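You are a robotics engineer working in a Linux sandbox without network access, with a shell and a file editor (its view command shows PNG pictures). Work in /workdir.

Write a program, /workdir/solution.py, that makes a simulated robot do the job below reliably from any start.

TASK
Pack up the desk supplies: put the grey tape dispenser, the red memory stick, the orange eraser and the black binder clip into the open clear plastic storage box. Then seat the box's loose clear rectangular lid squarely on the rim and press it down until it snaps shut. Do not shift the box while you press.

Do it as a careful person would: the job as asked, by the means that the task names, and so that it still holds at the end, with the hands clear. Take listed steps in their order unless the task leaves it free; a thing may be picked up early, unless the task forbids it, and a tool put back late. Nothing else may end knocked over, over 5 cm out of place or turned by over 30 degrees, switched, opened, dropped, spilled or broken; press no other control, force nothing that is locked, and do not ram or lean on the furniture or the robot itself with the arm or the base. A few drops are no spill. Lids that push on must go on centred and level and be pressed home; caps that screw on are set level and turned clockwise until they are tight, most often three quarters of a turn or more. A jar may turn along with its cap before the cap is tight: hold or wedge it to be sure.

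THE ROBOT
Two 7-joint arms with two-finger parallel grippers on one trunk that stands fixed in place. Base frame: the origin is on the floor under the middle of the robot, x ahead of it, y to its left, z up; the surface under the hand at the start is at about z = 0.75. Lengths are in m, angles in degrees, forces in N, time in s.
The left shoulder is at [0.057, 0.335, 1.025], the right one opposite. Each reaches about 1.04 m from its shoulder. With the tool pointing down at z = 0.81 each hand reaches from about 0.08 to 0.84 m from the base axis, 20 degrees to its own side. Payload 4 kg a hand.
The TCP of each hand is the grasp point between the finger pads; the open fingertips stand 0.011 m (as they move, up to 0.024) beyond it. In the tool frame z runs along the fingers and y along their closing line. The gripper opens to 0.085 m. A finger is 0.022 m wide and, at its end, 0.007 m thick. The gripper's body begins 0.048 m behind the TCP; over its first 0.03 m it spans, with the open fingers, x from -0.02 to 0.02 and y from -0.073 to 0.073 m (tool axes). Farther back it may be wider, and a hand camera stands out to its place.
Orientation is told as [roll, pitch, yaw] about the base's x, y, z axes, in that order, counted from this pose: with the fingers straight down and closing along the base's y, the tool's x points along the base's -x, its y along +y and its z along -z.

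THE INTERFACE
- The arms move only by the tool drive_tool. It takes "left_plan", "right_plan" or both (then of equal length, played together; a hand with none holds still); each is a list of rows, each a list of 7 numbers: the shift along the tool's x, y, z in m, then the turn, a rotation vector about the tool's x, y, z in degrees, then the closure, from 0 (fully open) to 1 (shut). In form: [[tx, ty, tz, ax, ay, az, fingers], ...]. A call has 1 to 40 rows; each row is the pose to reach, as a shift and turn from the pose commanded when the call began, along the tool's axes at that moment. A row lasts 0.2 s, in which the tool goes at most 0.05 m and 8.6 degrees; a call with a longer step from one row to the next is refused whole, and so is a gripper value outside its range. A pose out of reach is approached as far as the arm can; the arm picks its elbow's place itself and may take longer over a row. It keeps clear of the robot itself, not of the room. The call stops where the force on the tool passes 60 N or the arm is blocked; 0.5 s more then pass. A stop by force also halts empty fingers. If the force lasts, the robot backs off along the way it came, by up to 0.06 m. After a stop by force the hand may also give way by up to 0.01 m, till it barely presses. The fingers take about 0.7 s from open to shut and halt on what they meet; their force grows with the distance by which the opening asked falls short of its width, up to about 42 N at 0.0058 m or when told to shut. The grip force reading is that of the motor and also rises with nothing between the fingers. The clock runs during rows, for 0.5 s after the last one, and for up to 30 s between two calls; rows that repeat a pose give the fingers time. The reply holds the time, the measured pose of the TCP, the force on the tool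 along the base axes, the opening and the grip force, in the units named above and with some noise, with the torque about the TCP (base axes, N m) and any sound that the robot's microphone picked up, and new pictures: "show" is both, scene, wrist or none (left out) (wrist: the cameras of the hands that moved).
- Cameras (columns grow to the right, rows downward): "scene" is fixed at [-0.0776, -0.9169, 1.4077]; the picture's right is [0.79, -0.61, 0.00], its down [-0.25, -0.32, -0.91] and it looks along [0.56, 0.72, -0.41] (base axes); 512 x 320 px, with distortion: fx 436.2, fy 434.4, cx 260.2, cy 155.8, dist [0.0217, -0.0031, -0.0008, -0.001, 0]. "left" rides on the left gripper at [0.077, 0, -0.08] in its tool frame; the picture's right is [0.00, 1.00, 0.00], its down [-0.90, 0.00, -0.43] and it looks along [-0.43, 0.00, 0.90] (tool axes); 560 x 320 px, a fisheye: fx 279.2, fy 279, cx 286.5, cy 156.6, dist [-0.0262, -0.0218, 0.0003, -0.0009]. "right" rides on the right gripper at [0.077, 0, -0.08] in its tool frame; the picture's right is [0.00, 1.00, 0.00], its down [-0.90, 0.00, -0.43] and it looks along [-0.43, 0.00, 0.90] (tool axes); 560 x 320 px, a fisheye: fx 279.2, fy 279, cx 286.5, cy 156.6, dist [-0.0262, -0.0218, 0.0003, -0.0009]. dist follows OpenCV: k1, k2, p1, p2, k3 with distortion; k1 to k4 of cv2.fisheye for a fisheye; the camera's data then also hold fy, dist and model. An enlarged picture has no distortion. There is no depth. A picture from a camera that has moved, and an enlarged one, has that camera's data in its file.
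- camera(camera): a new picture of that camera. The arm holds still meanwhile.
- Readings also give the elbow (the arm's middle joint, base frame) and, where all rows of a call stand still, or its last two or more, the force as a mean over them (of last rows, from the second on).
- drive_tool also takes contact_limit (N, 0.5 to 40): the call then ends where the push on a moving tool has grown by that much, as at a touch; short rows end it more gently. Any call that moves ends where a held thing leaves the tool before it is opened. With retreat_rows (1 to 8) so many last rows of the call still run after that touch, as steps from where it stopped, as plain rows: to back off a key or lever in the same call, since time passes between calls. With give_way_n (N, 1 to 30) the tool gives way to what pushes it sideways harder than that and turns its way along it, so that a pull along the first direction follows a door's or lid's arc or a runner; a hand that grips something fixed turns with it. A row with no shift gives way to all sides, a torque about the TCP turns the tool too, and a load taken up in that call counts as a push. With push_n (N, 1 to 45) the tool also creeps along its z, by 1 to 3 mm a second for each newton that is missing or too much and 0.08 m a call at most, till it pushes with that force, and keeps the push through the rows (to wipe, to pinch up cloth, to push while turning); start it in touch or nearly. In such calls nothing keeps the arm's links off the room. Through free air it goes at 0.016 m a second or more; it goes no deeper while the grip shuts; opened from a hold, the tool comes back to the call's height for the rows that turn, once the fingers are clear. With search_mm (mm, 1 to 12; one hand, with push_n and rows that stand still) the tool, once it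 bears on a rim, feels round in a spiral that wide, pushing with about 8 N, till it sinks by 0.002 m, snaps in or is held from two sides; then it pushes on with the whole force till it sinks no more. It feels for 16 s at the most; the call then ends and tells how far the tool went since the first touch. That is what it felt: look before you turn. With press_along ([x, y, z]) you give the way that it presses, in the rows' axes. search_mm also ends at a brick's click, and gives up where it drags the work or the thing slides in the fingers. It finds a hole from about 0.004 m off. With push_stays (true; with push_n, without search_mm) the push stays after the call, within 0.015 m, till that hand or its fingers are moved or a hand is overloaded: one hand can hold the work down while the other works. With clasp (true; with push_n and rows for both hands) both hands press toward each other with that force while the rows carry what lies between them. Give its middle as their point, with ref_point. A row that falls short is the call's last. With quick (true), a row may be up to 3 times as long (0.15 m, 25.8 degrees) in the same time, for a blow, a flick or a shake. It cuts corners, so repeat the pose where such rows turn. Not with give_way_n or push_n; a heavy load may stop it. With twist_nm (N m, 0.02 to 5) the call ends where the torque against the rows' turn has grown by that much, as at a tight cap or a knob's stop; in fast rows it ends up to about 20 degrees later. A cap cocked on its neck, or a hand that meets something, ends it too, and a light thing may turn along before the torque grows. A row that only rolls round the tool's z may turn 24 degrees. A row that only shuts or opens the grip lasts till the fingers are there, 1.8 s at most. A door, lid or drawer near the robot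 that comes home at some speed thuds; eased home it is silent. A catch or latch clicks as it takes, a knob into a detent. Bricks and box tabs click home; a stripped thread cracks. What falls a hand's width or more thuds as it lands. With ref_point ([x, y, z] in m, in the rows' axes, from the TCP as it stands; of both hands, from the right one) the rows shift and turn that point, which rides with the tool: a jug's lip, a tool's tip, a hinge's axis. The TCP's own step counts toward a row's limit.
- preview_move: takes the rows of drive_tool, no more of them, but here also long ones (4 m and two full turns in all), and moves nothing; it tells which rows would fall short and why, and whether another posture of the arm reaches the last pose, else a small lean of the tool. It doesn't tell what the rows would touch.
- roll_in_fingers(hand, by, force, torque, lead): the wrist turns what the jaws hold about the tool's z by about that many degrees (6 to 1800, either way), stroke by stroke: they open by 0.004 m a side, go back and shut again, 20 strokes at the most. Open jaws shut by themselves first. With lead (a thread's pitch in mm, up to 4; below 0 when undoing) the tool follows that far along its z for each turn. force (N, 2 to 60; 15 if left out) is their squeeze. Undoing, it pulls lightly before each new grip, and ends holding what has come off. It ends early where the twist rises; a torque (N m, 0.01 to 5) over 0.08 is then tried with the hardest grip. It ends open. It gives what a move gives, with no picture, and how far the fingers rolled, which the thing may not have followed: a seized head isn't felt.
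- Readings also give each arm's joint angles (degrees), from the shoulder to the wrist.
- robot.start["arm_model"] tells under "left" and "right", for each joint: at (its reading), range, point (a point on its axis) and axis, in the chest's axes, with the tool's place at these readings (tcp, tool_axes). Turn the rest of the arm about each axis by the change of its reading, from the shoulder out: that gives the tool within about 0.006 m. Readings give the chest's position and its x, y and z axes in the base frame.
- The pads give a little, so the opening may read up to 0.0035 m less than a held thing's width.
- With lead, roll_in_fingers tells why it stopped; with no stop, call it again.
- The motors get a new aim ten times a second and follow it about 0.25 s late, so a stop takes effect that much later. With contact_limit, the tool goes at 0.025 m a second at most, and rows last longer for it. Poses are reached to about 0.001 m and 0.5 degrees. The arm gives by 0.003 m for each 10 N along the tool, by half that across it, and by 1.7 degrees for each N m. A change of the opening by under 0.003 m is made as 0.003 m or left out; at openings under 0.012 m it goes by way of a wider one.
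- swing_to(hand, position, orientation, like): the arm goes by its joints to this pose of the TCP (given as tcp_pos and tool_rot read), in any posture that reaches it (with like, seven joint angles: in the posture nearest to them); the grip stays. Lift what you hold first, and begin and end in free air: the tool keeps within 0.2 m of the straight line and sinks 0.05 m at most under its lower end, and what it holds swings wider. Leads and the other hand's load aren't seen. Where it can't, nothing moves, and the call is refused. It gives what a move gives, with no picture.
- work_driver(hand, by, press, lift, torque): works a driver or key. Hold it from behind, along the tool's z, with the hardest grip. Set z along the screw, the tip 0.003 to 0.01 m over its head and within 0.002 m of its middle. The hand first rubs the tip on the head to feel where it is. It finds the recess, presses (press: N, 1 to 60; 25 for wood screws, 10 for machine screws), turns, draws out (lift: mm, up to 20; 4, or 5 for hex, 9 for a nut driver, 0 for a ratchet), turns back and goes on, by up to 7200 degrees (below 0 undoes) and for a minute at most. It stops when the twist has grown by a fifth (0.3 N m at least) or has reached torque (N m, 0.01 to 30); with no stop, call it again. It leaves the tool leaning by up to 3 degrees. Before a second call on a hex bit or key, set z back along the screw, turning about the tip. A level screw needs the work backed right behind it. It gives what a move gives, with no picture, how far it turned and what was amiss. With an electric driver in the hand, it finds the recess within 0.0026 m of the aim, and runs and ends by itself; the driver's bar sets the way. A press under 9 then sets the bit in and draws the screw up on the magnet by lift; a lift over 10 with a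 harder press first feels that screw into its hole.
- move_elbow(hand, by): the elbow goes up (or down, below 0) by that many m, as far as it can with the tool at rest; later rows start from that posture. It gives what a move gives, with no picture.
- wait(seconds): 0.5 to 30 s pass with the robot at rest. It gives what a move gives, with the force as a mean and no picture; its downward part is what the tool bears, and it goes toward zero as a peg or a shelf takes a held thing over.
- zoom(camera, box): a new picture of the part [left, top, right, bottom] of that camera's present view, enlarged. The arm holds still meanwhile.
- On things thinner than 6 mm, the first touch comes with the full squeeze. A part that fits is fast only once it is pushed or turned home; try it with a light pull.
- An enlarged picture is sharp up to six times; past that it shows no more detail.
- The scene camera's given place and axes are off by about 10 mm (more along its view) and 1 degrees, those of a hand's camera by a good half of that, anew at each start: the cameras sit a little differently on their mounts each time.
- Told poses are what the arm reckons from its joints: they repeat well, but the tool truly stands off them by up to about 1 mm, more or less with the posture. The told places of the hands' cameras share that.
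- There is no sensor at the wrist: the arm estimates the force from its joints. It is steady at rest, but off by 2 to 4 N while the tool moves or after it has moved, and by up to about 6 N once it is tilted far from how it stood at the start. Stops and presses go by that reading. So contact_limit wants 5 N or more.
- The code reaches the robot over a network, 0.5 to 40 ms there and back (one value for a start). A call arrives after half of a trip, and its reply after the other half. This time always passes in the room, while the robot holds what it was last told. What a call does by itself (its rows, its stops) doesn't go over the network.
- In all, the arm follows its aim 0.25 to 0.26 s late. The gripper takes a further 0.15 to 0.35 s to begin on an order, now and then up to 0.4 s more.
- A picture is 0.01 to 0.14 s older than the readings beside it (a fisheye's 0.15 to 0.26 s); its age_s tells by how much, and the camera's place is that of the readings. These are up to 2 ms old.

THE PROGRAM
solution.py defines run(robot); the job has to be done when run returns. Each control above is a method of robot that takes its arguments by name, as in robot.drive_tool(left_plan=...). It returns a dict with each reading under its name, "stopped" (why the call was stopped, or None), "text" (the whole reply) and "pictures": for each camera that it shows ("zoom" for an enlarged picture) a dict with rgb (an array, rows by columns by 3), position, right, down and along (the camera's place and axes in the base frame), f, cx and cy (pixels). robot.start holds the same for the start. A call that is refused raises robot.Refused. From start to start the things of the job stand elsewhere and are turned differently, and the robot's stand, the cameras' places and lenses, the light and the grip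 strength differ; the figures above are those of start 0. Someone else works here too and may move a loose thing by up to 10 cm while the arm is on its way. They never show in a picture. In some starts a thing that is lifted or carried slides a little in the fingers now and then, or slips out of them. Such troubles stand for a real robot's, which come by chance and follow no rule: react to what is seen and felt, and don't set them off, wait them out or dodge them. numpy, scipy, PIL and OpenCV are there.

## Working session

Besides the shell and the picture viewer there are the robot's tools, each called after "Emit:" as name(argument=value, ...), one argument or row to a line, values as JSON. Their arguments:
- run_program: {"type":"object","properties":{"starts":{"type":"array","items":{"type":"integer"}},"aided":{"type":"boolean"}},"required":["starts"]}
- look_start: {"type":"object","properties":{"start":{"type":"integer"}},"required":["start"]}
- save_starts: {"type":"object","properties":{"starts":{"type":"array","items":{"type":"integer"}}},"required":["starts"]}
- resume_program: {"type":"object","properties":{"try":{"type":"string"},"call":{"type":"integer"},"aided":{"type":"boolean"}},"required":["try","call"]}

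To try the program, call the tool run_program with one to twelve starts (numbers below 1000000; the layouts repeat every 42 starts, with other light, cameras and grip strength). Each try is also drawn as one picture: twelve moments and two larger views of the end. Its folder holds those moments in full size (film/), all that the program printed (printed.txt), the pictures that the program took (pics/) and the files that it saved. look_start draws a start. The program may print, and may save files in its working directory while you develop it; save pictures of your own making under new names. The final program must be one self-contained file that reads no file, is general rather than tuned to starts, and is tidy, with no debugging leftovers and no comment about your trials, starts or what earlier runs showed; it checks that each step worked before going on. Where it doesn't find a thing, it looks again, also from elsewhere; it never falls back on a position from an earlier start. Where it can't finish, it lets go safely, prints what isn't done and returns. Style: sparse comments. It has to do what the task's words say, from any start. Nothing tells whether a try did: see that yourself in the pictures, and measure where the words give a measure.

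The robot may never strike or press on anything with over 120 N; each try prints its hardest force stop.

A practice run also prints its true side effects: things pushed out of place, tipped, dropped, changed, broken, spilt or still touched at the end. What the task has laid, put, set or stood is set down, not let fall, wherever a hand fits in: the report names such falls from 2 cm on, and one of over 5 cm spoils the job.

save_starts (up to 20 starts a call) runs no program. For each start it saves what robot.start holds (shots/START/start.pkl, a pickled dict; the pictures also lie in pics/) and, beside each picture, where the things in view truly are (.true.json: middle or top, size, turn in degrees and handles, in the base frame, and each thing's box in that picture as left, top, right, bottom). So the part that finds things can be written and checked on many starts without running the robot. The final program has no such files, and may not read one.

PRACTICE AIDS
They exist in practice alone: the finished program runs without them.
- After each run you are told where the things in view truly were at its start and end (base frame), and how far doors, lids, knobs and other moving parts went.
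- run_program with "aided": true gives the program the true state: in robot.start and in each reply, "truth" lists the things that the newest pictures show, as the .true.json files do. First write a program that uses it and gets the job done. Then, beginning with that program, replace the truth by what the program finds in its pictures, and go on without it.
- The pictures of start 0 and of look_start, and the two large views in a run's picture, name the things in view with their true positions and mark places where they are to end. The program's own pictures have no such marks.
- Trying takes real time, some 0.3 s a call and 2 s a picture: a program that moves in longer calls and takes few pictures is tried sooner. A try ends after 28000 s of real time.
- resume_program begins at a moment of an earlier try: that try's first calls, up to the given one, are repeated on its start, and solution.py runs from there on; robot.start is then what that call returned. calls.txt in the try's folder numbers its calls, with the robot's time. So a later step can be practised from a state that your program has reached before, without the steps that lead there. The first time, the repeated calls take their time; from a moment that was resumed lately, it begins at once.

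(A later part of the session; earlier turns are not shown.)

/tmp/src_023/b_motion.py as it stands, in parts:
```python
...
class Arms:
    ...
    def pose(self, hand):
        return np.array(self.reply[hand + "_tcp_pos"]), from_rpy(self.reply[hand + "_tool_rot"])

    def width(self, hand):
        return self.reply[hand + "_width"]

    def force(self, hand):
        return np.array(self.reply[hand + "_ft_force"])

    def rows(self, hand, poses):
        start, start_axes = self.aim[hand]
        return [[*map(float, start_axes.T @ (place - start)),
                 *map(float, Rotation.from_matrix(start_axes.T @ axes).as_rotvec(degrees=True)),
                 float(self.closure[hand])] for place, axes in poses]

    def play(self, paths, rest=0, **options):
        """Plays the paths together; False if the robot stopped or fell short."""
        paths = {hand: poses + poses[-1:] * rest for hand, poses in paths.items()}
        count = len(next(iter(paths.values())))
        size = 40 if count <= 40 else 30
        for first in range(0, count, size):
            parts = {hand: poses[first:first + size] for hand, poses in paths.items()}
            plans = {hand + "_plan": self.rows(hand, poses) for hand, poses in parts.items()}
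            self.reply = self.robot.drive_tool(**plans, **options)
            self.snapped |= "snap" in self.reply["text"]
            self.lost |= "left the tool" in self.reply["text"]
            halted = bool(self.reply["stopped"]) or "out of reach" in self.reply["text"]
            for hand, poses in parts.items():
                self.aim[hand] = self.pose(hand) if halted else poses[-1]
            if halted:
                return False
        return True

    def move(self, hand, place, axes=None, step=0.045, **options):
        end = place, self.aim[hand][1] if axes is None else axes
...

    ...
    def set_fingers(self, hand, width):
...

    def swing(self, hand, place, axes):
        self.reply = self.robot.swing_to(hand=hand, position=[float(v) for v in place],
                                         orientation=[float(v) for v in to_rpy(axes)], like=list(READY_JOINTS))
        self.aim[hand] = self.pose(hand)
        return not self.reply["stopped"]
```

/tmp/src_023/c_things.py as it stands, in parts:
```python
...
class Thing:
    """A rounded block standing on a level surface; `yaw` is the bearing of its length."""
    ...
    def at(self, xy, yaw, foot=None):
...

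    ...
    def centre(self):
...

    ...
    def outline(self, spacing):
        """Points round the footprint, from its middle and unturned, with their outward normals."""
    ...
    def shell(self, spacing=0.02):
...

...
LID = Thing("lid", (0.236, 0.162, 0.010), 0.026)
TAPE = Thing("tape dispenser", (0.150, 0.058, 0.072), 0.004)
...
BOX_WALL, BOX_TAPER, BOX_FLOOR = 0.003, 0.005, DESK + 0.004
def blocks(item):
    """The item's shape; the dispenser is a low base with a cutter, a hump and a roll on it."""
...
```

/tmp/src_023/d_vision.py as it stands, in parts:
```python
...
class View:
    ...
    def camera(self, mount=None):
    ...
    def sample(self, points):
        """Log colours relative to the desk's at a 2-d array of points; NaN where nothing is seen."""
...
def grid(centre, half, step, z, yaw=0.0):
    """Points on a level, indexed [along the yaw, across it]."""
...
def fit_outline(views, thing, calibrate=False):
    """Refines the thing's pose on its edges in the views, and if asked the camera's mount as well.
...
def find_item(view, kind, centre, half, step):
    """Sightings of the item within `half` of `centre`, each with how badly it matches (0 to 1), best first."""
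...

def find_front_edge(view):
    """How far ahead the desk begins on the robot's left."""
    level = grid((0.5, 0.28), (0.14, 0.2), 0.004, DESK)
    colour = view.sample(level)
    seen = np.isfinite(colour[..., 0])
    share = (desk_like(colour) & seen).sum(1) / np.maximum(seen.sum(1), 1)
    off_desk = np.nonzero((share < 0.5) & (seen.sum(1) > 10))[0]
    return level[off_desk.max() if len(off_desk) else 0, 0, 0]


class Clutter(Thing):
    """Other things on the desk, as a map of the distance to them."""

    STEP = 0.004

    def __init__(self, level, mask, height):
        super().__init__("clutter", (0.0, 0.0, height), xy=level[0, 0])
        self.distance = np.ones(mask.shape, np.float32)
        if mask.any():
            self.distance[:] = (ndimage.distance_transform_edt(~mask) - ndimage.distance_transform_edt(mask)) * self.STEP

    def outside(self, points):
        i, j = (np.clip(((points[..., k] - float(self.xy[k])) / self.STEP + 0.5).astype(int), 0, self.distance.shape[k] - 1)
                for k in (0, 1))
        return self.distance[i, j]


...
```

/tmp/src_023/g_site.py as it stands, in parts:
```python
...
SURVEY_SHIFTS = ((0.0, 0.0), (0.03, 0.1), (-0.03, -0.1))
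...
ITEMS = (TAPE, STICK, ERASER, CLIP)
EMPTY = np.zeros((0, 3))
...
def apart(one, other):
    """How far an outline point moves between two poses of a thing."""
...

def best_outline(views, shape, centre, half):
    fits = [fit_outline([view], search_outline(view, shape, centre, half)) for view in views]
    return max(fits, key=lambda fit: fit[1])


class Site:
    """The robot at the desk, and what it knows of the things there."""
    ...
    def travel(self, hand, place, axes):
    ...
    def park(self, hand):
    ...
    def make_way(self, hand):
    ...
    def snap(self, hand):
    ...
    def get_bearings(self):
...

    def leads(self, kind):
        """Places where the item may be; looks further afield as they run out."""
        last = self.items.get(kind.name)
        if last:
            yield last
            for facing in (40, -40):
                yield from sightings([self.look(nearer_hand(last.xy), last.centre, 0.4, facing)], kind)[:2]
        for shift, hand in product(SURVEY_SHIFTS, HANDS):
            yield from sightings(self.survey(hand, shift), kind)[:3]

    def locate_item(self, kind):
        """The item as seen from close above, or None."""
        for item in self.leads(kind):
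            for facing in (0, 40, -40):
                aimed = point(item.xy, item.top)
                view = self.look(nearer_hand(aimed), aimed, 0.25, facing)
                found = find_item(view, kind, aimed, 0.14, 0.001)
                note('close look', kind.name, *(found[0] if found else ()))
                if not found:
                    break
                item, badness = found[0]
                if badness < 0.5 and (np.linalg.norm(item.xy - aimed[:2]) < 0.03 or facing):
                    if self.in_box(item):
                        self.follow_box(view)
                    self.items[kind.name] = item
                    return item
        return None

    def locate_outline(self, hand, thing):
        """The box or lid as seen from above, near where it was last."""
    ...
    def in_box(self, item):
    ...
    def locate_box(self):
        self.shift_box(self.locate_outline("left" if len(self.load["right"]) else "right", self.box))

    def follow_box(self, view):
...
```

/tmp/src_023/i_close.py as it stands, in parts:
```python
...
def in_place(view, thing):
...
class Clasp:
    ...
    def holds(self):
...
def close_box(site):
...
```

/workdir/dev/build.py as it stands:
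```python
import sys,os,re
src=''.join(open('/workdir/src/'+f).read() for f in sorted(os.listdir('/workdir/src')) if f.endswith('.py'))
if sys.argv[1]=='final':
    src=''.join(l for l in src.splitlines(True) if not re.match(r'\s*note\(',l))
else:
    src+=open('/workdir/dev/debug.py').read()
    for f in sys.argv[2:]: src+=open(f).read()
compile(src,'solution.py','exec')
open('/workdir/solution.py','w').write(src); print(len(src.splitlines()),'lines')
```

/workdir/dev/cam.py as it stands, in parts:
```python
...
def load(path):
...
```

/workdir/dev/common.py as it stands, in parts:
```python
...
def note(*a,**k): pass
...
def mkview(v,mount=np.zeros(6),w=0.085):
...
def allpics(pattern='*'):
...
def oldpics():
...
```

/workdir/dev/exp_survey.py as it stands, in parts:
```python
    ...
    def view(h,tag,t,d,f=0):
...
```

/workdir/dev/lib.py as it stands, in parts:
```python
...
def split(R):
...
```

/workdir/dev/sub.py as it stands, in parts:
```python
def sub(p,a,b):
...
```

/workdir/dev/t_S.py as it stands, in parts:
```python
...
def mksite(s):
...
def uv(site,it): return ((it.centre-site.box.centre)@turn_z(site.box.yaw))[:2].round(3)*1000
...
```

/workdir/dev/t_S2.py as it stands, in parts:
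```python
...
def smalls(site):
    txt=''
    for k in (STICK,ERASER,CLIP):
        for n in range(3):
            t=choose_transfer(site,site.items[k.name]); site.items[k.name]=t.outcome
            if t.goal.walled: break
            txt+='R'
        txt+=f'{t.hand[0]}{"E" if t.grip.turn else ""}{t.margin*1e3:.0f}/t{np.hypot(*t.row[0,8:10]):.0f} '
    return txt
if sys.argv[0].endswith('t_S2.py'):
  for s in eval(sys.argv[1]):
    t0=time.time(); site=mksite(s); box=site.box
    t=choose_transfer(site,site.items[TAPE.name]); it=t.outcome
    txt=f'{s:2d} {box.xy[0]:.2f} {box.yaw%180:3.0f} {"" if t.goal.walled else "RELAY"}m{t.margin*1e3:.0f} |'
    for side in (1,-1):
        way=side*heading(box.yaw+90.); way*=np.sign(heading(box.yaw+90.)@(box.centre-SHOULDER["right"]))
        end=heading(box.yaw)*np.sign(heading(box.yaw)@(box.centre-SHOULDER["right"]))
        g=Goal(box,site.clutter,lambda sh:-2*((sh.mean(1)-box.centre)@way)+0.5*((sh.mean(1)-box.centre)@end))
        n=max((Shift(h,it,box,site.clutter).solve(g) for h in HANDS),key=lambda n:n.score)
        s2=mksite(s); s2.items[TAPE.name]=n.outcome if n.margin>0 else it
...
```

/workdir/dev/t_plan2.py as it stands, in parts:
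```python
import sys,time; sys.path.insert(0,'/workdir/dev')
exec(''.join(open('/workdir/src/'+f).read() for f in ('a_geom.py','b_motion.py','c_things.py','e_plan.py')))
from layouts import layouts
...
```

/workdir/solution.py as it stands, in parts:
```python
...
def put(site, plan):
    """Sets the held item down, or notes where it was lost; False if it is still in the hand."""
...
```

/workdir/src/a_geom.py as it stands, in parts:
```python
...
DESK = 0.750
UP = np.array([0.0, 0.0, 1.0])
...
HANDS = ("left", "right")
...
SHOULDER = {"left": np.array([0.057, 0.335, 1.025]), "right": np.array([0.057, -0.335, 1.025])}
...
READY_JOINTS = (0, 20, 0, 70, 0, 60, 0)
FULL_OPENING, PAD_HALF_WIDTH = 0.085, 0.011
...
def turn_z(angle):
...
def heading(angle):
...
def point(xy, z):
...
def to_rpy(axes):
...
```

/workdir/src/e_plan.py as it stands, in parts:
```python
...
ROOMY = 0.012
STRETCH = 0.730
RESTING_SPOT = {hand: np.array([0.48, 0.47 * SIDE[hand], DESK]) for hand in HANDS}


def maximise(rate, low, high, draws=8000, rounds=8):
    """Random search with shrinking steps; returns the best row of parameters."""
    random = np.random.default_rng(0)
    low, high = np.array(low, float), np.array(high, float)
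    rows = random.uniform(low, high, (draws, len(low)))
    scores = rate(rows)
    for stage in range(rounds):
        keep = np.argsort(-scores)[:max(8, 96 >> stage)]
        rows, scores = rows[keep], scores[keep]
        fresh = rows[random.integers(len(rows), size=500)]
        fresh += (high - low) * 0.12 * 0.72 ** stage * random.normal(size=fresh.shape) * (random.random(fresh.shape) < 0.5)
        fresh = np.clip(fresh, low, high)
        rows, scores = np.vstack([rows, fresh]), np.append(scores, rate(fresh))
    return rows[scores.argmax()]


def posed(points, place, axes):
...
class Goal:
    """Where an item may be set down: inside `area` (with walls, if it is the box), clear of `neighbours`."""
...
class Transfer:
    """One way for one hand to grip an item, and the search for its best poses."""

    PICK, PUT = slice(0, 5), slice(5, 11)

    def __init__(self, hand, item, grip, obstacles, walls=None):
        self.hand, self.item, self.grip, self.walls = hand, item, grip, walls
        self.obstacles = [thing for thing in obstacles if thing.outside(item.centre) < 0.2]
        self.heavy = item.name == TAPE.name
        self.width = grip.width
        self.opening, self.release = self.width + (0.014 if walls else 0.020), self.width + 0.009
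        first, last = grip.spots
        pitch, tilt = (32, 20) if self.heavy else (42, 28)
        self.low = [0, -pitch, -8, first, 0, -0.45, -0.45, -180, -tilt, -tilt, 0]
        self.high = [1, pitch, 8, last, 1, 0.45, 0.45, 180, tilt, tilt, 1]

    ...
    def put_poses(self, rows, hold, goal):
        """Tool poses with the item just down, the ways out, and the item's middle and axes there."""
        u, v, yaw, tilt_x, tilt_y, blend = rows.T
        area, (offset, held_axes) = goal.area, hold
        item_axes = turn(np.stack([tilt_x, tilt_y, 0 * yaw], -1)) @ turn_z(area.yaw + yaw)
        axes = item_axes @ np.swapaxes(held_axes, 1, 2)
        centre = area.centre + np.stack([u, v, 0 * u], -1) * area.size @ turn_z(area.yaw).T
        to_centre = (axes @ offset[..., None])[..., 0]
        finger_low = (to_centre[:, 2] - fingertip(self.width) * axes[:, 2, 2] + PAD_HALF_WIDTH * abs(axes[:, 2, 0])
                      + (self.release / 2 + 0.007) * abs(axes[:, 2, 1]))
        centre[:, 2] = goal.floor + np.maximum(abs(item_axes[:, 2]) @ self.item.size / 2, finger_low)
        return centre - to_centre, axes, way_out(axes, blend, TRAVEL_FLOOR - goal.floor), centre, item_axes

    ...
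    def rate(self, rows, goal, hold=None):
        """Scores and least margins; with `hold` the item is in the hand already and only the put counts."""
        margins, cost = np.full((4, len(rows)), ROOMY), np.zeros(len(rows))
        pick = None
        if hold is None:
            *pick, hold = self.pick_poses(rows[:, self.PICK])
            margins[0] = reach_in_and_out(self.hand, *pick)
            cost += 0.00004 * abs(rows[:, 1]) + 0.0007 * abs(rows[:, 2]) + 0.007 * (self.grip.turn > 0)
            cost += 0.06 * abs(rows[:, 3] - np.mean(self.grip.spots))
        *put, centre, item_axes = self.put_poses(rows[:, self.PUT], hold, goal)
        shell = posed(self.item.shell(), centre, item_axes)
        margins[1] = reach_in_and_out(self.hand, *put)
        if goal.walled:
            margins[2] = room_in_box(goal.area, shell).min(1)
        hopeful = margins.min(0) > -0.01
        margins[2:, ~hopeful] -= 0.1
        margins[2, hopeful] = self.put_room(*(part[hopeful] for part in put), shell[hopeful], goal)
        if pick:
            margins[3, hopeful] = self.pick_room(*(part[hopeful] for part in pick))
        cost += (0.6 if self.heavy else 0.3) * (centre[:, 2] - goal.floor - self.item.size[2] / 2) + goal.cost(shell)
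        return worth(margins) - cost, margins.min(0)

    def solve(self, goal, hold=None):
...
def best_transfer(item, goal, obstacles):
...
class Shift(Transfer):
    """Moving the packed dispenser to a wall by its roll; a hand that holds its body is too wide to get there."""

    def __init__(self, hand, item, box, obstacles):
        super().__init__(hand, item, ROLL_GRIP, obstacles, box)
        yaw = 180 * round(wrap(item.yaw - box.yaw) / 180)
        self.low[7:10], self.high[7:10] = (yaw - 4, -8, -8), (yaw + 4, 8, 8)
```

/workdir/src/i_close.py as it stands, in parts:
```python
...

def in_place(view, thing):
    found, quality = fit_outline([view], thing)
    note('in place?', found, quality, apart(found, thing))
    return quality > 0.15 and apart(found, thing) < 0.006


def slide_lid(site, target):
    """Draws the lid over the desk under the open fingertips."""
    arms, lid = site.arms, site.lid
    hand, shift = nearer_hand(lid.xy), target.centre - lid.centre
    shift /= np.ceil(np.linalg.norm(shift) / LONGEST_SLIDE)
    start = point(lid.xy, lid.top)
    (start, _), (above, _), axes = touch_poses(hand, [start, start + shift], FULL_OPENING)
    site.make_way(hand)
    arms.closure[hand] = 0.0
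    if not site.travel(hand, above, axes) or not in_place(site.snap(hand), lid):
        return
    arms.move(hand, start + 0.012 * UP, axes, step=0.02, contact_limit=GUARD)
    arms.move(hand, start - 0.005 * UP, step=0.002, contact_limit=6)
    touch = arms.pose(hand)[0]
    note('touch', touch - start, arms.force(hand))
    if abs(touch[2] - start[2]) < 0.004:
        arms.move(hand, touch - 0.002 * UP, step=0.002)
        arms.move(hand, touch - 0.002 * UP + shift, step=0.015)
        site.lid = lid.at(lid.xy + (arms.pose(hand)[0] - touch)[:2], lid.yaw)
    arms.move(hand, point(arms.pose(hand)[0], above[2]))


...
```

```bash
cd /workdir; cat > src/h_pack.py <<'E'


# ---------------------------------------------------------------- packing

GUARD = 10.0
LIGHT_SQUEEZE = 0.004
HIGHEST_RELEASE = 0.015


def others(site, kind):
    return [item for name, item in site.items.items() if name != kind.name]


def obstacles(site, item):
    return [site.box, *site.clutter, *others(site, item)] + [site.lid] * int(item.foot < site.lid.top)


def box_axes(box):
    """The box's length and width as directions that point away from the robot."""
    return [way * np.sign(way @ (box.centre - SHOULDER["right"])) for way in heading(box.yaw + np.array([0.0, 90.0]))]


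def box_goal(site, kind):
    packed = [part for item in others(site, kind) if site.in_box(item) for part in blocks(item)]
    along, across = box_axes(site.box)

    def askew_or_far(shell):
        return 0.1 * (np.ptp(shell @ across, axis=1) - TAPE.size[1]) + 0.1 * (shell.mean(1) - site.box.centre) @ along

    return Goal(site.box, site.clutter + packed, askew_or_far if kind.name == TAPE.name else lambda shell: 0.0)


def corner_goal(site, side):
    along, across = box_axes(site.box)
    return Goal(site.box, site.clutter, lambda shell: (shell.mean(1) - site.box.centre) @ (0.5 * along - 2 * side * across) + 0.003 * side)


def desk_goal(site, item):
    """A free patch of desk that both hands reach, with the item's length pointing away from the robot."""
    around = obstacles(site, item) + [site.lid]
    spots = grid((site.front_edge + 0.15, 0.0), (0.1, 0.16), 0.01, DESK).reshape(-1, 3)
    room = np.minimum.reduce([thing.outside(spots) for thing in around])
    spot = spots[(np.minimum(room, 0.09) - 0.1 * abs(spots[:, 1] + 0.05) - 0.05 * spots[:, 0]).argmax()]
    return Goal(Thing("desk", (0.03, 0.03, 0.0), xy=spot), around, lambda shell: 0.1 * np.ptp(shell[..., 1], axis=1))


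def choose_transfer(site, item, may_detour=True):
    """Straight into the box, or by way of a free spot if the item lies badly for that."""
    around, goal = obstacles(site, item), box_goal(site, item)
    plan = best_transfer(item, goal, around)
    note('plan', item.name, plan.hand, plan.grip.turn, plan.score, plan.margin, plan.row[0].round(2))
    if may_detour and (plan.margin < 0.003 or (plan.score < 0.002 and not plan.heavy)):
        aside = best_transfer(item, desk_goal(site, item), around)
        onward = best_transfer(aside.outcome, goal, around)
        note('aside', aside.hand, aside.score, aside.margin, aside.outcome.xy, 'onward', onward.hand, onward.score, onward.margin)
        if min(aside.score + 0.006, onward.score) > plan.score + 0.004:
            return aside
    return plan


def still_there(view, item):
    if np.isnan(view.sample(grid(item.xy, item.size[:2] / 2 + 0.005, 0.004, item.top, item.yaw))).mean() > 0.05:
        note('hidden', item.name)
        return True
    found = find_item(view, item, item.xy, 0.07, 0.001)
    note('pre-grasp', *(found[0] if found else ()))
    return any(apart(seen, item) < 0.012 for seen, _ in found)


def back_out(site, plan, poses, opening):
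    place, axes, back = poses
    site.arms.set_fingers(plan.hand, opening)
    site.load[plan.hand] = EMPTY
    site.arms.move(plan.hand, place + back, axes, step=0.02)


def take(site, plan, check_first):
    """Closes the fingers on the item; False, with the hand clear again, if they didn't get it."""
    arms, hand = site.arms, plan.hand
    place, axes, back = plan.pick
    site.make_way(hand)
    arms.closure[hand] = 0.0
    if not site.travel(hand, place + back, axes) or (check_first and not still_there(site.snap(hand), plan.item)):
        return False
    arms.set_fingers(hand, plan.opening)
    arms.move(hand, place, axes, step=0.01, contact_limit=GUARD)
    if arms.pose(hand)[0][2] < place[2] + 0.003:
        arms.set_fingers(hand, 0.0)
        note('gripped', arms.width(hand), plan.width, plan.item)
        if min(plan.width, *plan.item.size) - 0.004 < arms.width(hand) < plan.width + 0.005:
            if not plan.heavy:
                arms.set_fingers(hand, arms.width(hand) - LIGHT_SQUEEZE)
                note('eased', arms.width(hand), arms.reply[hand + '_grasp_force'])
            site.load[hand], arms.lost = posed(plan.item.shell(), *plan.hold)[0], False
            return True
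    back_out(site, plan, plan.pick, plan.opening)
    return False


def carry(site, plan, start, end):
    """Takes the held item from one place to the other and lets go; False if it didn't arrive."""
    arms, hand = site.arms, plan.hand
    place, axes, back = end
    arms.move(hand, start[0] + start[2], start[1], step=0.02)
    if not (arms.holds(hand) and site.travel(hand, place + back, axes)):
        return False
    if plan.goal.walled and end is plan.put and has_moved(site.snap(hand), site.box):
        return False
    arms.move(hand, place + 0.001 * UP, axes, step=0.01, contact_limit=GUARD)
    note('put', arms.pose(hand)[0][2] - place[2], arms.width(hand), arms.force(hand), plan.outcome)
    if not arms.holds(hand) or arms.pose(hand)[0][2] > place[2] + HIGHEST_RELEASE:
        arms.move(hand, place + back, step=0.02)
        return False
    back_out(site, plan, end, plan.release)
    return True


def transfer(site, plan):
    """Moves the item that is in the hand; if that fails, it goes back to where it was taken."""
    arms, hand = site.arms, plan.hand
    if carry(site, plan, plan.pick, plan.put):
        site.items[plan.item.name] = plan.outcome
        return True
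    if not (arms.holds(hand) and carry(site, plan, (*arms.aim[hand], 0 * UP), plan.pick)):
        site.items[plan.item.name] = plan.item.at(arms.pose(hand)[0], plan.item.yaw)
        set_down(site, hand)
    site.locate_box()
    return False


def set_down(site, hand):
    """Lowers whatever the hand still holds onto what lies under it, and opens."""
    arms, place = site.arms, site.arms.pose(hand)[0]
    if arms.holds(hand):
        arms.move(hand, point(place, DESK + 0.02), step=0.01, contact_limit=GUARD)
        arms.set_fingers(hand, arms.width(hand) + 0.01)
        arms.move(hand, place, step=0.02)
    site.load[hand] = EMPTY


def pack(site, kind):
    """Puts the item into the box and looks whether it is there."""
    released, before = False, None
    for attempt in range(8):
        item = site.locate_item(kind, afield=not released)
        if item is None or site.in_box(item):
            return released or item is not None
        plan = choose_transfer(site, item, attempt < 5)
        settled, before = before is not None and apart(item, before) < 0.006, item
        released = take(site, plan, not settled) and transfer(site, plan) and plan.goal.walled
    return released


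def make_room(site):
    """Eases the packed dispenser into a corner, which leaves the small things a strip of floor."""
    arms = site.arms
    for _ in range(3):
        item, across = site.items[TAPE.name], box_axes(site.box)[1]
        plan = max((Shift(hand, item, site.box, site.clutter).solve(corner_goal(site, side)) for hand, side in product(HANDS, (-1, 1))),
                   key=lambda plan: plan.score)
        now, then = (abs((pose.centre - site.box.centre) @ across) for pose in (item, plan.outcome))
        note('room', item, now, then, plan.hand, plan.margin, plan.row[0].round(2))
        if plan.margin < 0 or then < now + 0.008:
            return
        if take(site, plan, False):
            hand, (start, _, _), (end, axes, _) = plan.hand, plan.pick, plan.put
            if arms.move(hand, start + Shift.LIFT, step=0.004) and arms.move(hand, end + Shift.LIFT, axes, step=0.008):
                arms.move(hand, end, step=0.003, contact_limit=GUARD)
            back_out(site, plan, (*arms.pose(hand), plan.put[2]), plan.release)
        if site.locate_item(TAPE, afield=False) is None:
            return
E
cat > src/z_run.py <<'E'


def run(robot):
    site = Site(robot)
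    undone = [f"pack the {kind.name}" for kind in ITEMS] + ["close the box"]
    try:
        site.get_bearings()
        for kind in ITEMS * 2:
            if f"pack the {kind.name}" in undone and pack(site, kind):
                undone.remove(f"pack the {kind.name}")
                if kind is TAPE:
                    make_room(site)
        close_box(site)
        undone.pop()
    except Stuck as trouble:
        print("Stopped:", trouble)
    for hand in HANDS:
        site.park(hand)
    print("Not done: " + ", ".join(undone) if undone else "The box is packed and shut.")
E
PYTHONPATH=dev python - <<'E'
from sub import sub
sub('b_motion.py','''    def rows(self, hand, poses):''','''    def holds(self, hand):
        return not self.lost and self.width(hand) > (1 - self.closure[hand]) * FULL_OPENING + 0.002

    def rows(self, hand, poses):''')
sub('b_motion.py','''            self.reply = self.robot.drive_tool(**plans, **options)
            self.snapped |= "snap" in self.reply["text"]
            self.lost |= "left the tool" in self.reply["text"]
            halted = bool(self.reply["stopped"]) or "out of reach" in self.reply["text"]
''','''            halted = not self.order(self.robot.drive_tool, **plans, **options)
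''')
sub('b_motion.py','''    def play(self, paths''','''    def order(self, control, **arguments):
        """Calls a control; False if the robot refused, stopped or fell short."""
        try:
            self.reply = control(**arguments)
        except self.robot.Refused as refusal:
            print("Refused:", refusal)
            return False
        self.snapped |= "snap" in self.reply["text"]
        self.lost |= "left the tool" in self.reply["text"]
        return not self.reply["stopped"] and "out of reach" not in self.reply["text"]

    def play(self, paths''')
sub('b_motion.py','''        """Plays the paths together; False if the robot stopped or fell short."""
''','''        """Plays the hands' paths together; False if they didn't get to the end."""
''')
sub('b_motion.py','''        self.reply = self.robot.swing_to(hand=hand, position=[float(v) for v in place],
                                         orientation=[float(v) for v in to_rpy(axes)], like=list(READY_JOINTS))
        self.aim[hand] = self.pose(hand)
        return not self.reply["stopped"]''','''        arrived = self.order(self.robot.swing_to, hand=hand, position=[float(v) for v in place],
                             orientation=[float(v) for v in to_rpy(axes)], like=list(READY_JOINTS))
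        self.aim[hand] = self.pose(hand)
        return arrived''')
# planner: hover, shared random source, Shift lift
sub('e_plan.py','''    random = np.random.default_rng(0)
''','')
sub('e_plan.py','''rows = random.uniform(low''','''rows = RANDOM.uniform(low''')
sub('e_plan.py','''rows[random.integers(''','''rows[RANDOM.integers(''')
sub('e_plan.py','''random.normal(size=fresh.shape) * (random.random(''','''RANDOM.normal(size=fresh.shape) * (RANDOM.random(''')
sub('e_plan.py','''STRETCH = 0.730
''','''STRETCH = 0.730
RANDOM = np.random.default_rng(0)
''')
sub('e_plan.py','slice(5, 11)','slice(5, 12)')
sub('e_plan.py','-tilt, -tilt, 0]','-tilt, -tilt, 0, -0.03]')
sub('e_plan.py','tilt, tilt, 1]','tilt, tilt, 1, 0.0 if self.heavy else 0.017]')
sub('e_plan.py','u, v, yaw, tilt_x, tilt_y, blend = rows.T','u, v, yaw, tilt_x, tilt_y, blend, hover = rows.T')
sub('e_plan.py','''self.item.size / 2, finger_low)
''','''self.item.size / 2, finger_low) + np.maximum(hover, 0)
''')
sub('e_plan.py','''        cost += (0.6 if self.heavy else 0.3) * (centre[:, 2] - goal.floor - self.item.size[2] / 2) + goal.cost(shell)
''','''        drop = centre[:, 2] - goal.floor - self.item.size[2] / 2
        cost += (0.6 if self.heavy else 0.3) * drop + 2 * np.maximum(drop - 0.014, 0) + 0.7 * np.maximum(rows[:, 11], 0) + goal.cost(shell)
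''')
sub('e_plan.py','''+ 0.007 * (self.grip.turn > 0)''','''+ 0.001 * rows[:, 4] + 0.007 * (self.grip.turn > 0)''')
sub('e_plan.py','''too wide to get there."""
''','''too wide to get there."""

    LIFT = 0.007 * UP
''')
# site
sub('g_site.py','''    def leads(self, kind):''','''    def leads(self, kind, afield):''')
sub('g_site.py','''        for shift, hand in product(SURVEY_SHIFTS, HANDS):
            yield from''','''        for shift, hand in product(SURVEY_SHIFTS if afield else (), HANDS):
            yield from''')
sub('g_site.py','def locate_item(self, kind):','def locate_item(self, kind, afield):')
sub('g_site.py','self.leads(kind):','self.leads(kind, afield):')
sub('g_site.py','''                        self.follow_box(view)
                    self.items''','''                        self.follow_box(view)
                    item.foot = BOX_FLOOR if self.in_box(item) else self.lid.top if self.lid.outside(item.centre) < 0 else DESK
                    self.items''')
sub('g_site.py','''self.locate_outline("left" if len(self.load["right"]) else "right", self.box)''','''self.locate_outline("right", self.box)''')
sub('g_site.py','''def best_outline(''','''def has_moved(view, thing):
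    """Whether the view shows enough of where the box or lid should be, and it isn't there."""
    points, normals = (part @ turn_z(thing.yaw).T for part in thing.outline(0.007))
    points += point(thing.xy, thing.top)
    far_side = ((view.camera()[0] - points) * normals).sum(1) < -0.005
    seen = np.isfinite(view.sample(points[:, None] + np.linspace(-0.012, 0.012, 5)[:, None] * normals[:, None])).all((1, 2))
    in_view = (seen & (far_side | (thing.name == LID.name))).mean()
    found, quality = fit_outline([view], thing)
    note('moved?', found, in_view, quality, apart(found, thing))
    return in_view > 0.3 and (quality < 0.4 * in_view or apart(found, thing) > 0.008)


def best_outline(''')
s=open('src/i_close.py').read()
i,j=s.index('def in_place'),s.index('def slide_lid')
s=s[:i]+s[j:]
s=s.replace('not in_place(site.snap','has_moved(site.snap')
open('src/i_close.py','w').write(s)
s=open('src/d_vision.py').read()
i,j=s.index('def find_front_edge'),s.index('class Clutter')
s=s[:i]+'''def find_front_edge(view):
    """How far ahead the desk begins on the robot's left."""
    level = grid((0.5, 0.28), (0.14, 0.2), 0.004, DESK)
    warm = view.sample(level)[..., 0]
    steps = np.nan_to_num(np.clip(warm[4:] - warm[:-4], -0.3, 0.3)).sum(1)
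    return level[2 + abs(steps).argmax(), 0, 0]


'''+s[j:]
open('src/d_vision.py','w').write(s)
E
python - <<'E'
exec(open('/workdir/dev/common.py').read())
import json; SH=json.load(open('/workdir/dev/shifts.json'))
for l,p,m in list(oldpics())+list(allpics('02[123]*')):
    if l.endswith('#0') or l.endswith('#4'): print(l, round(find_front_edge(mkview(p,m,p['width'])),3),end='; ')
E
python - <<'E'
import sys; sys.argv=['x']
exec(open('/workdir/dev/t_S2.py').read())
s=open('/workdir/dev/t_S2.py').read()
i=s.index("if sys.argv[0]")
s=s[:i]+'''if sys.argv[0].endswith('t_S2.py'):
  for s in eval(sys.argv[1]):
    t0=time.time(); site=mksite(s); box=site.box
    t=choose_transfer(site,site.items[TAPE.name]); it=t.outcome
    txt=f'{s:2d} {box.xy[0]:.2f} {box.yaw%180:3.0f} {"" if t.goal.walled else "RELAY"}m{t.margin*1e3:.0f} {uv(site,it)}|'
    n=max((Shift(h,it,box,site.clutter).solve(corner_goal(site,side)) for h,side in product(HANDS,(-1,1))),key=lambda n:n.score)
    site.items[TAPE.name]=n.outcome if n.margin>0 else it
    txt+=f' {n.hand[0]} m{n.margin*1e3:.0f} {uv(site,site.items[TAPE.name])} '+smalls(site)
    print(txt,f'{time.time()-t0:.0f}s',flush=True)
'''
s=s.replace("/t{np.hypot(*t.row[0,8:10]):.0f} '","/t{np.hypot(*t.row[0,8:10]):.0f}'+(f'/h{t.row[0,11]*1e3:.0f} ' if t.row[0,11]>0.001 else ' ')")
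open('/workdir/dev/t_S2.py','w').write(s)
E
export OMP_NUM_THREADS=1; (python dev/t_S2.py 'range(0,15)' > /tmp/a.txt & python dev/t_S2.py 'range(15,30)' > /tmp/b.txt; wait); echo; cat /tmp/a.txt /tmp/b.txt
```

```text
old0#0 0.476; old0#4 0.488; old1#0 0.524; old1#4 0.536; old2#0 0.528; old2#4 0.604; old3#0 0.48; old3#4 0.488; old4#0 0.528; old4#4 0.54; old5#0 0.476; old5#4 0.488; old6#0 0.48; old6#4 0.48; old7#0 0.528; old7#4 0.632; old8#0 0.476; old8#4 0.488; old9#0 0.528; old9#4 0.54; old10#0 0.528; old10#4 0.536; old11#0 0.476; old11#4 0.484; 021_start0#4 0.48; 022_start0#4 0.476; 022_start1#4 0.536; 022_start2#4 0.528; 023_start0#4 0.476; 023_start1#4 0.536; 023_start3#4 0.484; 023_start4#4 0.532; 
 0 0.77  76 m6 [15.  1.]| r m4 [ 22. -38.] r6/t1 r9/t14 l9/t29  4s
 1 0.76   5 m6 [-25.  -2.]| r m4 [-25. -37.] l5/t32 r8/t14 r4/t25  3s
 2 0.84  53 m4 [-20.  -6.]| r m4 [-23.  37.] l4/t12 r5/t37 Rl8/t33  5s
 3 0.77 103 m4 [-13.  -8.]| l m4 [-25.  37.] l11/t26 r7/t13 r8/t29  3s
 4 0.79  41 m6 [-15.  -2.]| r m4 [-27.  35.] r11/t29 rE14/t13 l5/t22  4s
 5 0.72 148 m6 [21. -0.]| r m4 [25. 37.] l9/t22 rE13/t1 l5/t24  4s
 6 0.76 144 m5 [23. -5.]| l m4 [24. 37.] l6/t21 r10/t25 l4/t29  3s
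 7 0.73 157 m6 [-22.   0.]| r m4 [-24. -38.] l6/t19 r8/t2 l7/t30  3s
 8 0.83  86 m4 [-28. -17.]| r m-88 [-28. -17.] RRr4/t23 rE6/t20 r2/t32  8s
 9 0.83  24 m6 [15.  1.]| r m4 [ 22. -38.] r6/t22 r9/t28 Rr6/t30  5s
10 0.82 178 m6 [-19.  -2.]| r m4 [-22. -38.] r6/t22 Rr8/t30 Rr7/t24  9s
11 0.79  15 m6 [25.  2.]| r m4 [20. 38.] r7/t18 r6/t12 Rr7/t24  6s
12 0.76  27 m6 [-12.  -1.]| r m4 [-25.  35.] l8/t25 rE13/t10 l4/t25  3s
13 0.75  93 m5 [-22.  -6.]| r m4 [-24.  38.] l10/t19 l6/t6 r9/t21  4s
14 0.77 178 m6 [-22.  -0.]| r m4 [-20. -38.] l7/t26 r8/t18 r8/t26  3s
15 0.84  68 m5 [28.  9.]| r m4 [ 24. -35.] Rr11/t33 r6/t7 Rr8/t25  6s
16 0.65  87 m6 [-25.  -0.]| r m4 [-23.  38.] l6/t25 r8/t18 l10/t28  4s
17 0.57 171 m6 [-23.  -1.]| r m4 [-27. -37.] l8/t12 r7/t9 l8/t22  4s
18 0.74 155 m6 [20. -1.]| l m4 [23. 38.] l6/t12 r10/t18 r6/t30  4s
19 0.80 130 m4 [ 23. -12.]| l m4 [23. 36.] l5/t34 r8/t25 Rr8/t12  5s
20 0.75   2 m6 [-25.   1.]| l m4 [-27. -34.] l12/t30 l6/t11 l6/t29  4s
21 0.59 177 m6 [-22.   1.]| r m4 [-24. -37.] r12/t23 r7/t1 l9/t15  4s
22 0.79   6 m6 [-1. -0.]| r m4 [24. 37.] r6/t19 r6/t8 Rr8/t34  5s
23 0.67  69 m6 [-23.  -0.]| r m4 [-25.  38.] l10/t28 r7/t7 l10/t23  4s
24 0.78 172 m6 [21. -0.]| r m4 [22. 37.] l6/t23 r10/t22 l5/t33  4s
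25 0.78 158 m6 [-14.   3.]| r m4 [-23. -38.] Rr9/t29 r7/t18 l6/t34  5s
26 0.73  91 m5 [-22.  -4.]| r m4 [-23.  37.] l8/t22 rE12/t1 l6/t24  3s
27 0.81 102 m4 [-24. -19.]| l m4 [-22.  37.] l8/t27 r7/t19 l4/t23  2s
28 0.71  22 m6 [24.  2.]| r m4 [ 23. -38.] l11/t28 r7/t10 r11/t24  4s
29 0.79   5 m6 [25. -0.]| r m4 [26. 37.] r10/t27 r8/t22 l8/t32  4s
```

```bash
cd /workdir; python dev/build.py dev; cat dev/summ.py
```

```text
1511 lines
import json,glob,pickle
for s in range(30):
    T={}
    for f in glob.glob(f'shots/{s}/pics/*.true.json'):
        for t in json.load(open(f))['things']: T[t['name']]=t
    d=pickle.load(open(f'shots/{s}/start.pkl','rb'))
    print(s,d['left_tcp_pos'],d['right_tcp_pos'],d['chest position'],d['pictures']['scene']['position'])
    for k in sorted(T):
        t=T[k]; print('   ',k,t['centre'],t['size'],t['yaw'],t['tilt'],t['foot_top_z'],{a:b for a,b in t.items() if a not in('name','centre','size','yaw','tilt','foot_top_z','box')})
```

Emit:
run_program(
  starts=[0,1,3,4,8],
  aided=true,
)

```text
start 0: the program ran to its end; ended at 320 s after 146 calls; force stops 0; side effects: none; picture: runs/025_start0/film.png
truly, at the start (base frame, m): tape dispenser middle [0.507, -0.267, 0.786], turned 55.0 degrees; storage box middle [0.768, -0.091, 0.801], turned -104.0 degrees; memory stick middle [0.518, 0.179, 0.755], turned 144.0 degrees; eraser middle [0.588, -0.011, 0.756], turned 78.0 degrees; binder clip middle [0.578, 0.447, 0.758], turned -168.0 degrees
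truly, at the end (base frame, m): tape dispenser middle [0.73, -0.106, 0.79], turned 76.0 degrees; storage box middle [0.771, -0.091, 0.801], turned -105.0 degrees; memory stick middle [0.812, -0.026, 0.759], turned 15.0 degrees; eraser middle [0.803, -0.097, 0.76], turned 166.0 degrees; binder clip middle [0.793, -0.144, 0.762], turned 77.0 degrees
truly, parts that move: stapler arm turns from -22 (shut) to 0 (open) degrees: -22 at the start, -22 to -22 on the way, -22 at the end; clip box lid turns from 0 (shut) to 150 (open) degrees: -0 at the start, -0 to -0 on the way, -0 at the end; clear report folder cover flap turns from 0 (shut) to 180 (open) degrees: -0 at the start, -0 to -0 on the way, -0 at the end; left cable flap turns from 0 (shut) to 100 (open) degrees: -0 at the start, -0 to -0 on the way, -0 at the end
The box is packed and shut.
calls 146 pics 37 cpu 12

start 1: the program ran to its end; ended at 393 s after 176 calls; force stops 0; side effects: none; picture: runs/025_start1/film.png
truly, at the start (base frame, m): tape dispenser middle [0.558, -0.388, 0.786], turned -157.0 degrees; storage box middle [0.756, -0.127, 0.801], turned 5.0 degrees; memory stick middle [0.698, 0.229, 0.755], turned -164.0 degrees; eraser middle [0.727, -0.288, 0.756], turned 173.0 degrees; binder clip middle [0.732, 0.126, 0.758], turned 146.0 degrees
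truly, at the end (base frame, m): tape dispenser middle [0.735, -0.167, 0.79], turned -175.0 degrees; storage box middle [0.756, -0.127, 0.801], turned 5.0 degrees; memory stick middle [0.779, -0.093, 0.759], turned 105.0 degrees; eraser middle [0.721, -0.1, 0.76], turned -85.0 degrees; binder clip middle [0.819, -0.096, 0.762], turned 92.0 degrees
truly, parts that move: stapler arm turns from -22 (shut) to 0 (open) degrees: -22 at the start, -22 to -22 on the way, -22 at the end; clip box lid turns from 0 (shut) to 150 (open) degrees: -0 at the start, -0 to -0 on the way, -0 at the end; clear report folder cover flap turns from 0 (shut) to 180 (open) degrees: -0 at the start, -0 to -0 on the way, -0 at the end
Stopped: the lid did not snap
Not done: close the box
calls 176 pics 43 cpu 13

start 3: the program ran to its end; ended at 366 s after 168 calls; force stops 0; side effects: none; picture: runs/025_start3/film.png
truly, at the start (base frame, m): tape dispenser middle [0.573, -0.162, 0.786], turned 123.0 degrees; storage box middle [0.771, -0.091, 0.801], turned 103.0 degrees; memory stick middle [0.589, 0.339, 0.755], turned -53.0 degrees; eraser middle [0.72, -0.302, 0.756], turned 84.0 degrees; binder clip middle [0.516, 0.122, 0.758], turned -150.0 degrees
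truly, at the end (base frame, m): tape dispenser middle [0.729, -0.126, 0.79], turned 101.0 degrees; storage box middle [0.762, -0.096, 0.801], turned 101.0 degrees; memory stick middle [0.792, -0.064, 0.759], turned -127.0 degrees; eraser middle [0.774, -0.015, 0.76], turned -160.0 degrees; binder clip middle [0.805, -0.128, 0.762], turned 104.0 degrees
truly, parts that move: stapler arm turns from -22 (shut) to 0 (open) degrees: -22 at the start, -22 to -22 on the way, -22 at the end; clip box lid turns from 0 (shut) to 150 (open) degrees: -0 at the start, -0 to -0 on the way, -0 at the end; clear report folder cover flap turns from 0 (shut) to 180 (open) degrees: -0 at the start, -0 to -0 on the way, -0 at the end; left cable flap turns from 0 (shut) to 100 (open) degrees: -0 at the start, -0 to -0 on the way, -0 at the end
The box is packed and shut.
calls 168 pics 40 cpu 14

start 4: the program ran to its end; ended at 255 s after 123 calls; force stops 0; side effects: none; picture: runs/025_start4/film.png
truly, at the start (base frame, m): tape dispenser middle [0.686, -0.383, 0.786], turned -35.0 degrees; storage box middle [0.79, -0.05, 0.801], turned 41.0 degrees; memory stick middle [0.618, 0.122, 0.755], turned 2.0 degrees; eraser middle [0.556, -0.078, 0.756], turned 114.0 degrees; binder clip middle [0.595, 0.231, 0.758], turned 125.0 degrees
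truly, at the end (base frame, m): tape dispenser middle [0.757, -0.048, 0.79], turned 38.0 degrees; storage box middle [0.797, -0.059, 0.801], turned 39.0 degrees; memory stick middle [0.82, -0.085, 0.759], turned 91.0 degrees; eraser middle [0.872, -0.035, 0.76], turned 161.0 degrees; binder clip middle [0.79, -0.118, 0.762], turned 36.0 degrees
truly, parts that move: stapler arm turns from -22 (shut) to 0 (open) degrees: -22 at the start, -22 to -22 on the way, -22 at the end; clip box lid turns from 0 (shut) to 150 (open) degrees: -0 at the start, -0 to -0 on the way, -0 at the end; clear report folder cover flap turns from 0 (shut) to 180 (open) degrees: -0 at the start, -0 to -0 on the way, -0 at the end
Stopped: the lid can't be brought onto the box
Not done: close the box
calls 123 pics 33 cpu 12

start 8: the program ran to its end; ended at 593 s after 252 calls; force stops 0; side effects: none; picture: runs/025_start8/film.png
truly, at the start (base frame, m): tape dispenser middle [0.542, -0.356, 0.786], turned -161.0 degrees; storage box middle [0.833, -0.086, 0.801], turned 86.0 degrees; memory stick middle [0.539, 0.275, 0.755], turned -128.0 degrees; eraser middle [0.651, -0.04, 0.756], turned -168.0 degrees; binder clip middle [0.558, 0.179, 0.758], turned -3.0 degrees
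truly, at the end (base frame, m): tape dispenser middle [0.854, -0.105, 0.79], turned -94.0 degrees; storage box middle [0.831, -0.087, 0.801], turned 85.0 degrees; memory stick middle [0.814, -0.002, 0.759], turned -172.0 degrees; eraser middle [0.797, -0.084, 0.76], turned 81.0 degrees; binder clip middle [0.803, -0.02, 0.769], turned 78.0 degrees
truly, parts that move: stapler arm turns from -22 (shut) to 0 (open) degrees: -22 at the start, -22 to -22 on the way, -22 at the end; clip box lid turns from 0 (shut) to 150 (open) degrees: -0 at the start, -0 to -0 on the way, -0 at the end; clear report folder cover flap turns from 0 (shut) to 180 (open) degrees: -0 at the start, -0 to -0 on the way, -0 at the end; left cable flap turns from 0 (shut) to 100 (open) degrees: -0 at the start, -0 to -0 on the way, -0 at the end
The box is packed and shut.
calls 252 pics 58 cpu 21
```

```bash
cd /workdir; cat > dev/lg.py <<'E'
import sys,re
# lg.py run from to [drop regex]
L=open(f'/workdir/runs/{sys.argv[1]}/log.txt').read().split('\n')
a,b=int(sys.argv[2]),int(sys.argv[3]); drop=sys.argv[4] if len(sys.argv)>4 else 'zzzz'
for l in L:
    m=re.match(r'#(\d+)',l)
    if (not m or a<=int(m[1])<=b) and not re.search(drop,l):
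        l=l.replace('the force on the tool changed by as much as was asked; the commanded pose now lies on the row\'s line, as far along as the tool got','LIMIT').replace('drive_tool ','').replace('np.float64','')
        print(re.sub(r'(\d)e-0[4-9]',r'\1e-',re.sub(' +',' ',l))[:200])
E
python dev/lg.py 025_start1 118 400
```

```text
#120 t260 close look binder clip <binder 0.817,-0.097,-177 err -2.3,-0.9,1.1> 0.0206
#120 t260 follow box <storag 0.755,-0.128,5 err -0.7,-0.1,-0.1> 0.3962
#122 t262 outline right <storag 0.755,-0.128,5 err -0.8,0.1,-0.1> 0.9623
#124 t264 outline right <storag 0.755,-0.128,5 err -0.7,0.2,-0.1> 0.9623
#127 t270 outline left <lid 0.869,0.221,90 err -0.8,1.0,0.2> 0.8182
#127 t270 lid plan 0.0008 ([0.768 0.2] 90.24 0.7500 None)
#129 t272 moved? <lid 0.869,0.220,90 err -0.7,0.4,0.1> 0.7455 0.7455 0.0008
#131 t279 touch [0.00081 -0.000107 -0.000481] [-1.8 1 6.6]
#133 t280 TRUE box lid [0.77, 0.198, 0.755] -90 tilt 0 [0.75, 0.76]
#137 t289 outline right <storag 0.756,-0.128,5 err -0.4,-0.1,-0.1> 0.9811
#140 t295 outline left <lid 0.770,0.200,90 err -0.3,1.6,0.2> 0.8364
#140 t295 lid plan 0.0067 ([0.643 0.175] 120.2 0.7500 (0 {'left': (9.0), 'right': (27.0)}))
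#143 t303 moved? <lid 0.769,0.200,90 err -1.2,2.0,0.2> 0.4000 0.4273 0.0011
#145 t311 clasp 0.0094 [-0.6 7.9 2.2] [1 -4.9 0.7] <lid 0.770,0.200,90 err -0.3,-0.4,0.2>
#146 t311 TRUE box lid [0.77, 0.2, 0.881] -90 tilt 0 [0.876, 0.887]
#146 t314 clasp 0.0094 [-2 7.7 -0.8] [1.5 -4.6 -0.4] <lid 0.770,0.200,90 err -0.3,-0.4,0.2>
#147 t314 TRUE box lid [0.644, 0.175, 0.882] -60 tilt 1 [0.875, 0.888]
#147 t318 clasp 0.0092 [-2.5 6.1 -1.5] [2.7 -1.6 -0.2] <lid 0.643,0.175,120 err -1.0,0.0,0.2>
#148 t318 TRUE box lid [0.643, 0.175, 0.767] -60 tilt 1 [0.76, 0.773]
#148 t322 clasp 0.0093 [-4.5 5.6 0.8] [2.6 -2.7 -0.2] <lid 0.643,0.175,120 err 0.0,0.0,0.2>
#149 t322 TRUE box lid [0.644, 0.174, 0.755] -60 tilt 0 [0.75, 0.76]
#149 t324 clasp 0.0092 [-4.5 6.3 4.5] [2.9 -2.9 0.2] <lid 0.643,0.175,120 err -1.0,1.0,0.2>
#154 t336 outline right <storag 0.755,-0.128,5 err -0.7,-0.0,-0.1> 0.9528
#157 t341 outline left <lid 0.642,0.177,120 err -0.9,1.5,0.2> 0.8909
#157 t341 lid plan 0.0192 ([0.755 -0.128] 4.94 0.8460 (1 {'left': (21.0), 'right': (6.0)}))
#160 t348 moved? <lid 0.643,0.177,120 err -0.3,2.2,0.1> 0.5545 0.5818 0.0011
#162 t356 clasp 0.0085 [6.3 7 -1.2] [-8.1 -4.9 3] <lid 0.642,0.177,120 err -1.9,-0.5,-0.8>
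#163 t356 TRUE box lid [0.643, 0.177, 0.881] -59 tilt 1 [0.874, 0.888]
#163 t358 clasp 0.0085 [6.9 5.2 -1.1] [-7.3 -4.7 -0.2] <lid 0.642,0.177,120 err -0.9,-0.5,-0.8>
#164 t358 TRUE box lid [0.759, -0.127, 0.886] 5 tilt 1 [0.879, 0.892]
#164 t366 clasp 0.0094 [-1.8 7.8 -0.3] [1.2 -4.2 -0.4] <lid 0.755,-0.128,-175 err -3.7,-1.0,-0.1>
#165 t366 TRUE box lid [0.759, -0.127, 0.863] 5 tilt 1 [0.855, 0.87]
#165 t367 clasp 0.0093 [-0.8 7 1.1] [0.4 -5.1 -0.5] <lid 0.755,-0.128,-175 err -3.7,-1.0,-0.1>
#166 t367 TRUE box lid [0.759, -0.127, 0.856] 6 tilt 3 [0.845, 0.868]
#166 t369 clasp 0.0098 [-2.3 5.2 3.3] [-1.5 -5.1 3.3] <lid 0.755,-0.128,-175 err -3.7,-1.0,-1.1>
#171 t383 SAYS stopped in row 18 (right hand): LIMIT (r [0.761 -0.126 0.887] [0.8 1 0.5] [9 60 -23 42 22 69 -8])
#171 t383 lid touch [0.000206 7.53e- 0.00504] [0.8 1 0.5] False
#172 t386 SAYS stopped in row 14 (right hand): LIMIT (r [0.762 -0.126 0.887] [0.2 0.3 1.3] [9 60 -23 41 22 69 -8])
#172 t386 lid press [0.000906 0.000701 0.00494] [0.2 0.3 1.3] False
#174 t389 SAYS stopped in row 8 (right hand): LIMIT (r [0.76 -0.127 0.887] [-0.3 0.6 0.6] [9 60 -23 42 22 69 -8])
#174 t389 lid probe [-0.000494 -0.000999 0.00504] [-0.3 0.6 0.6] False
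```

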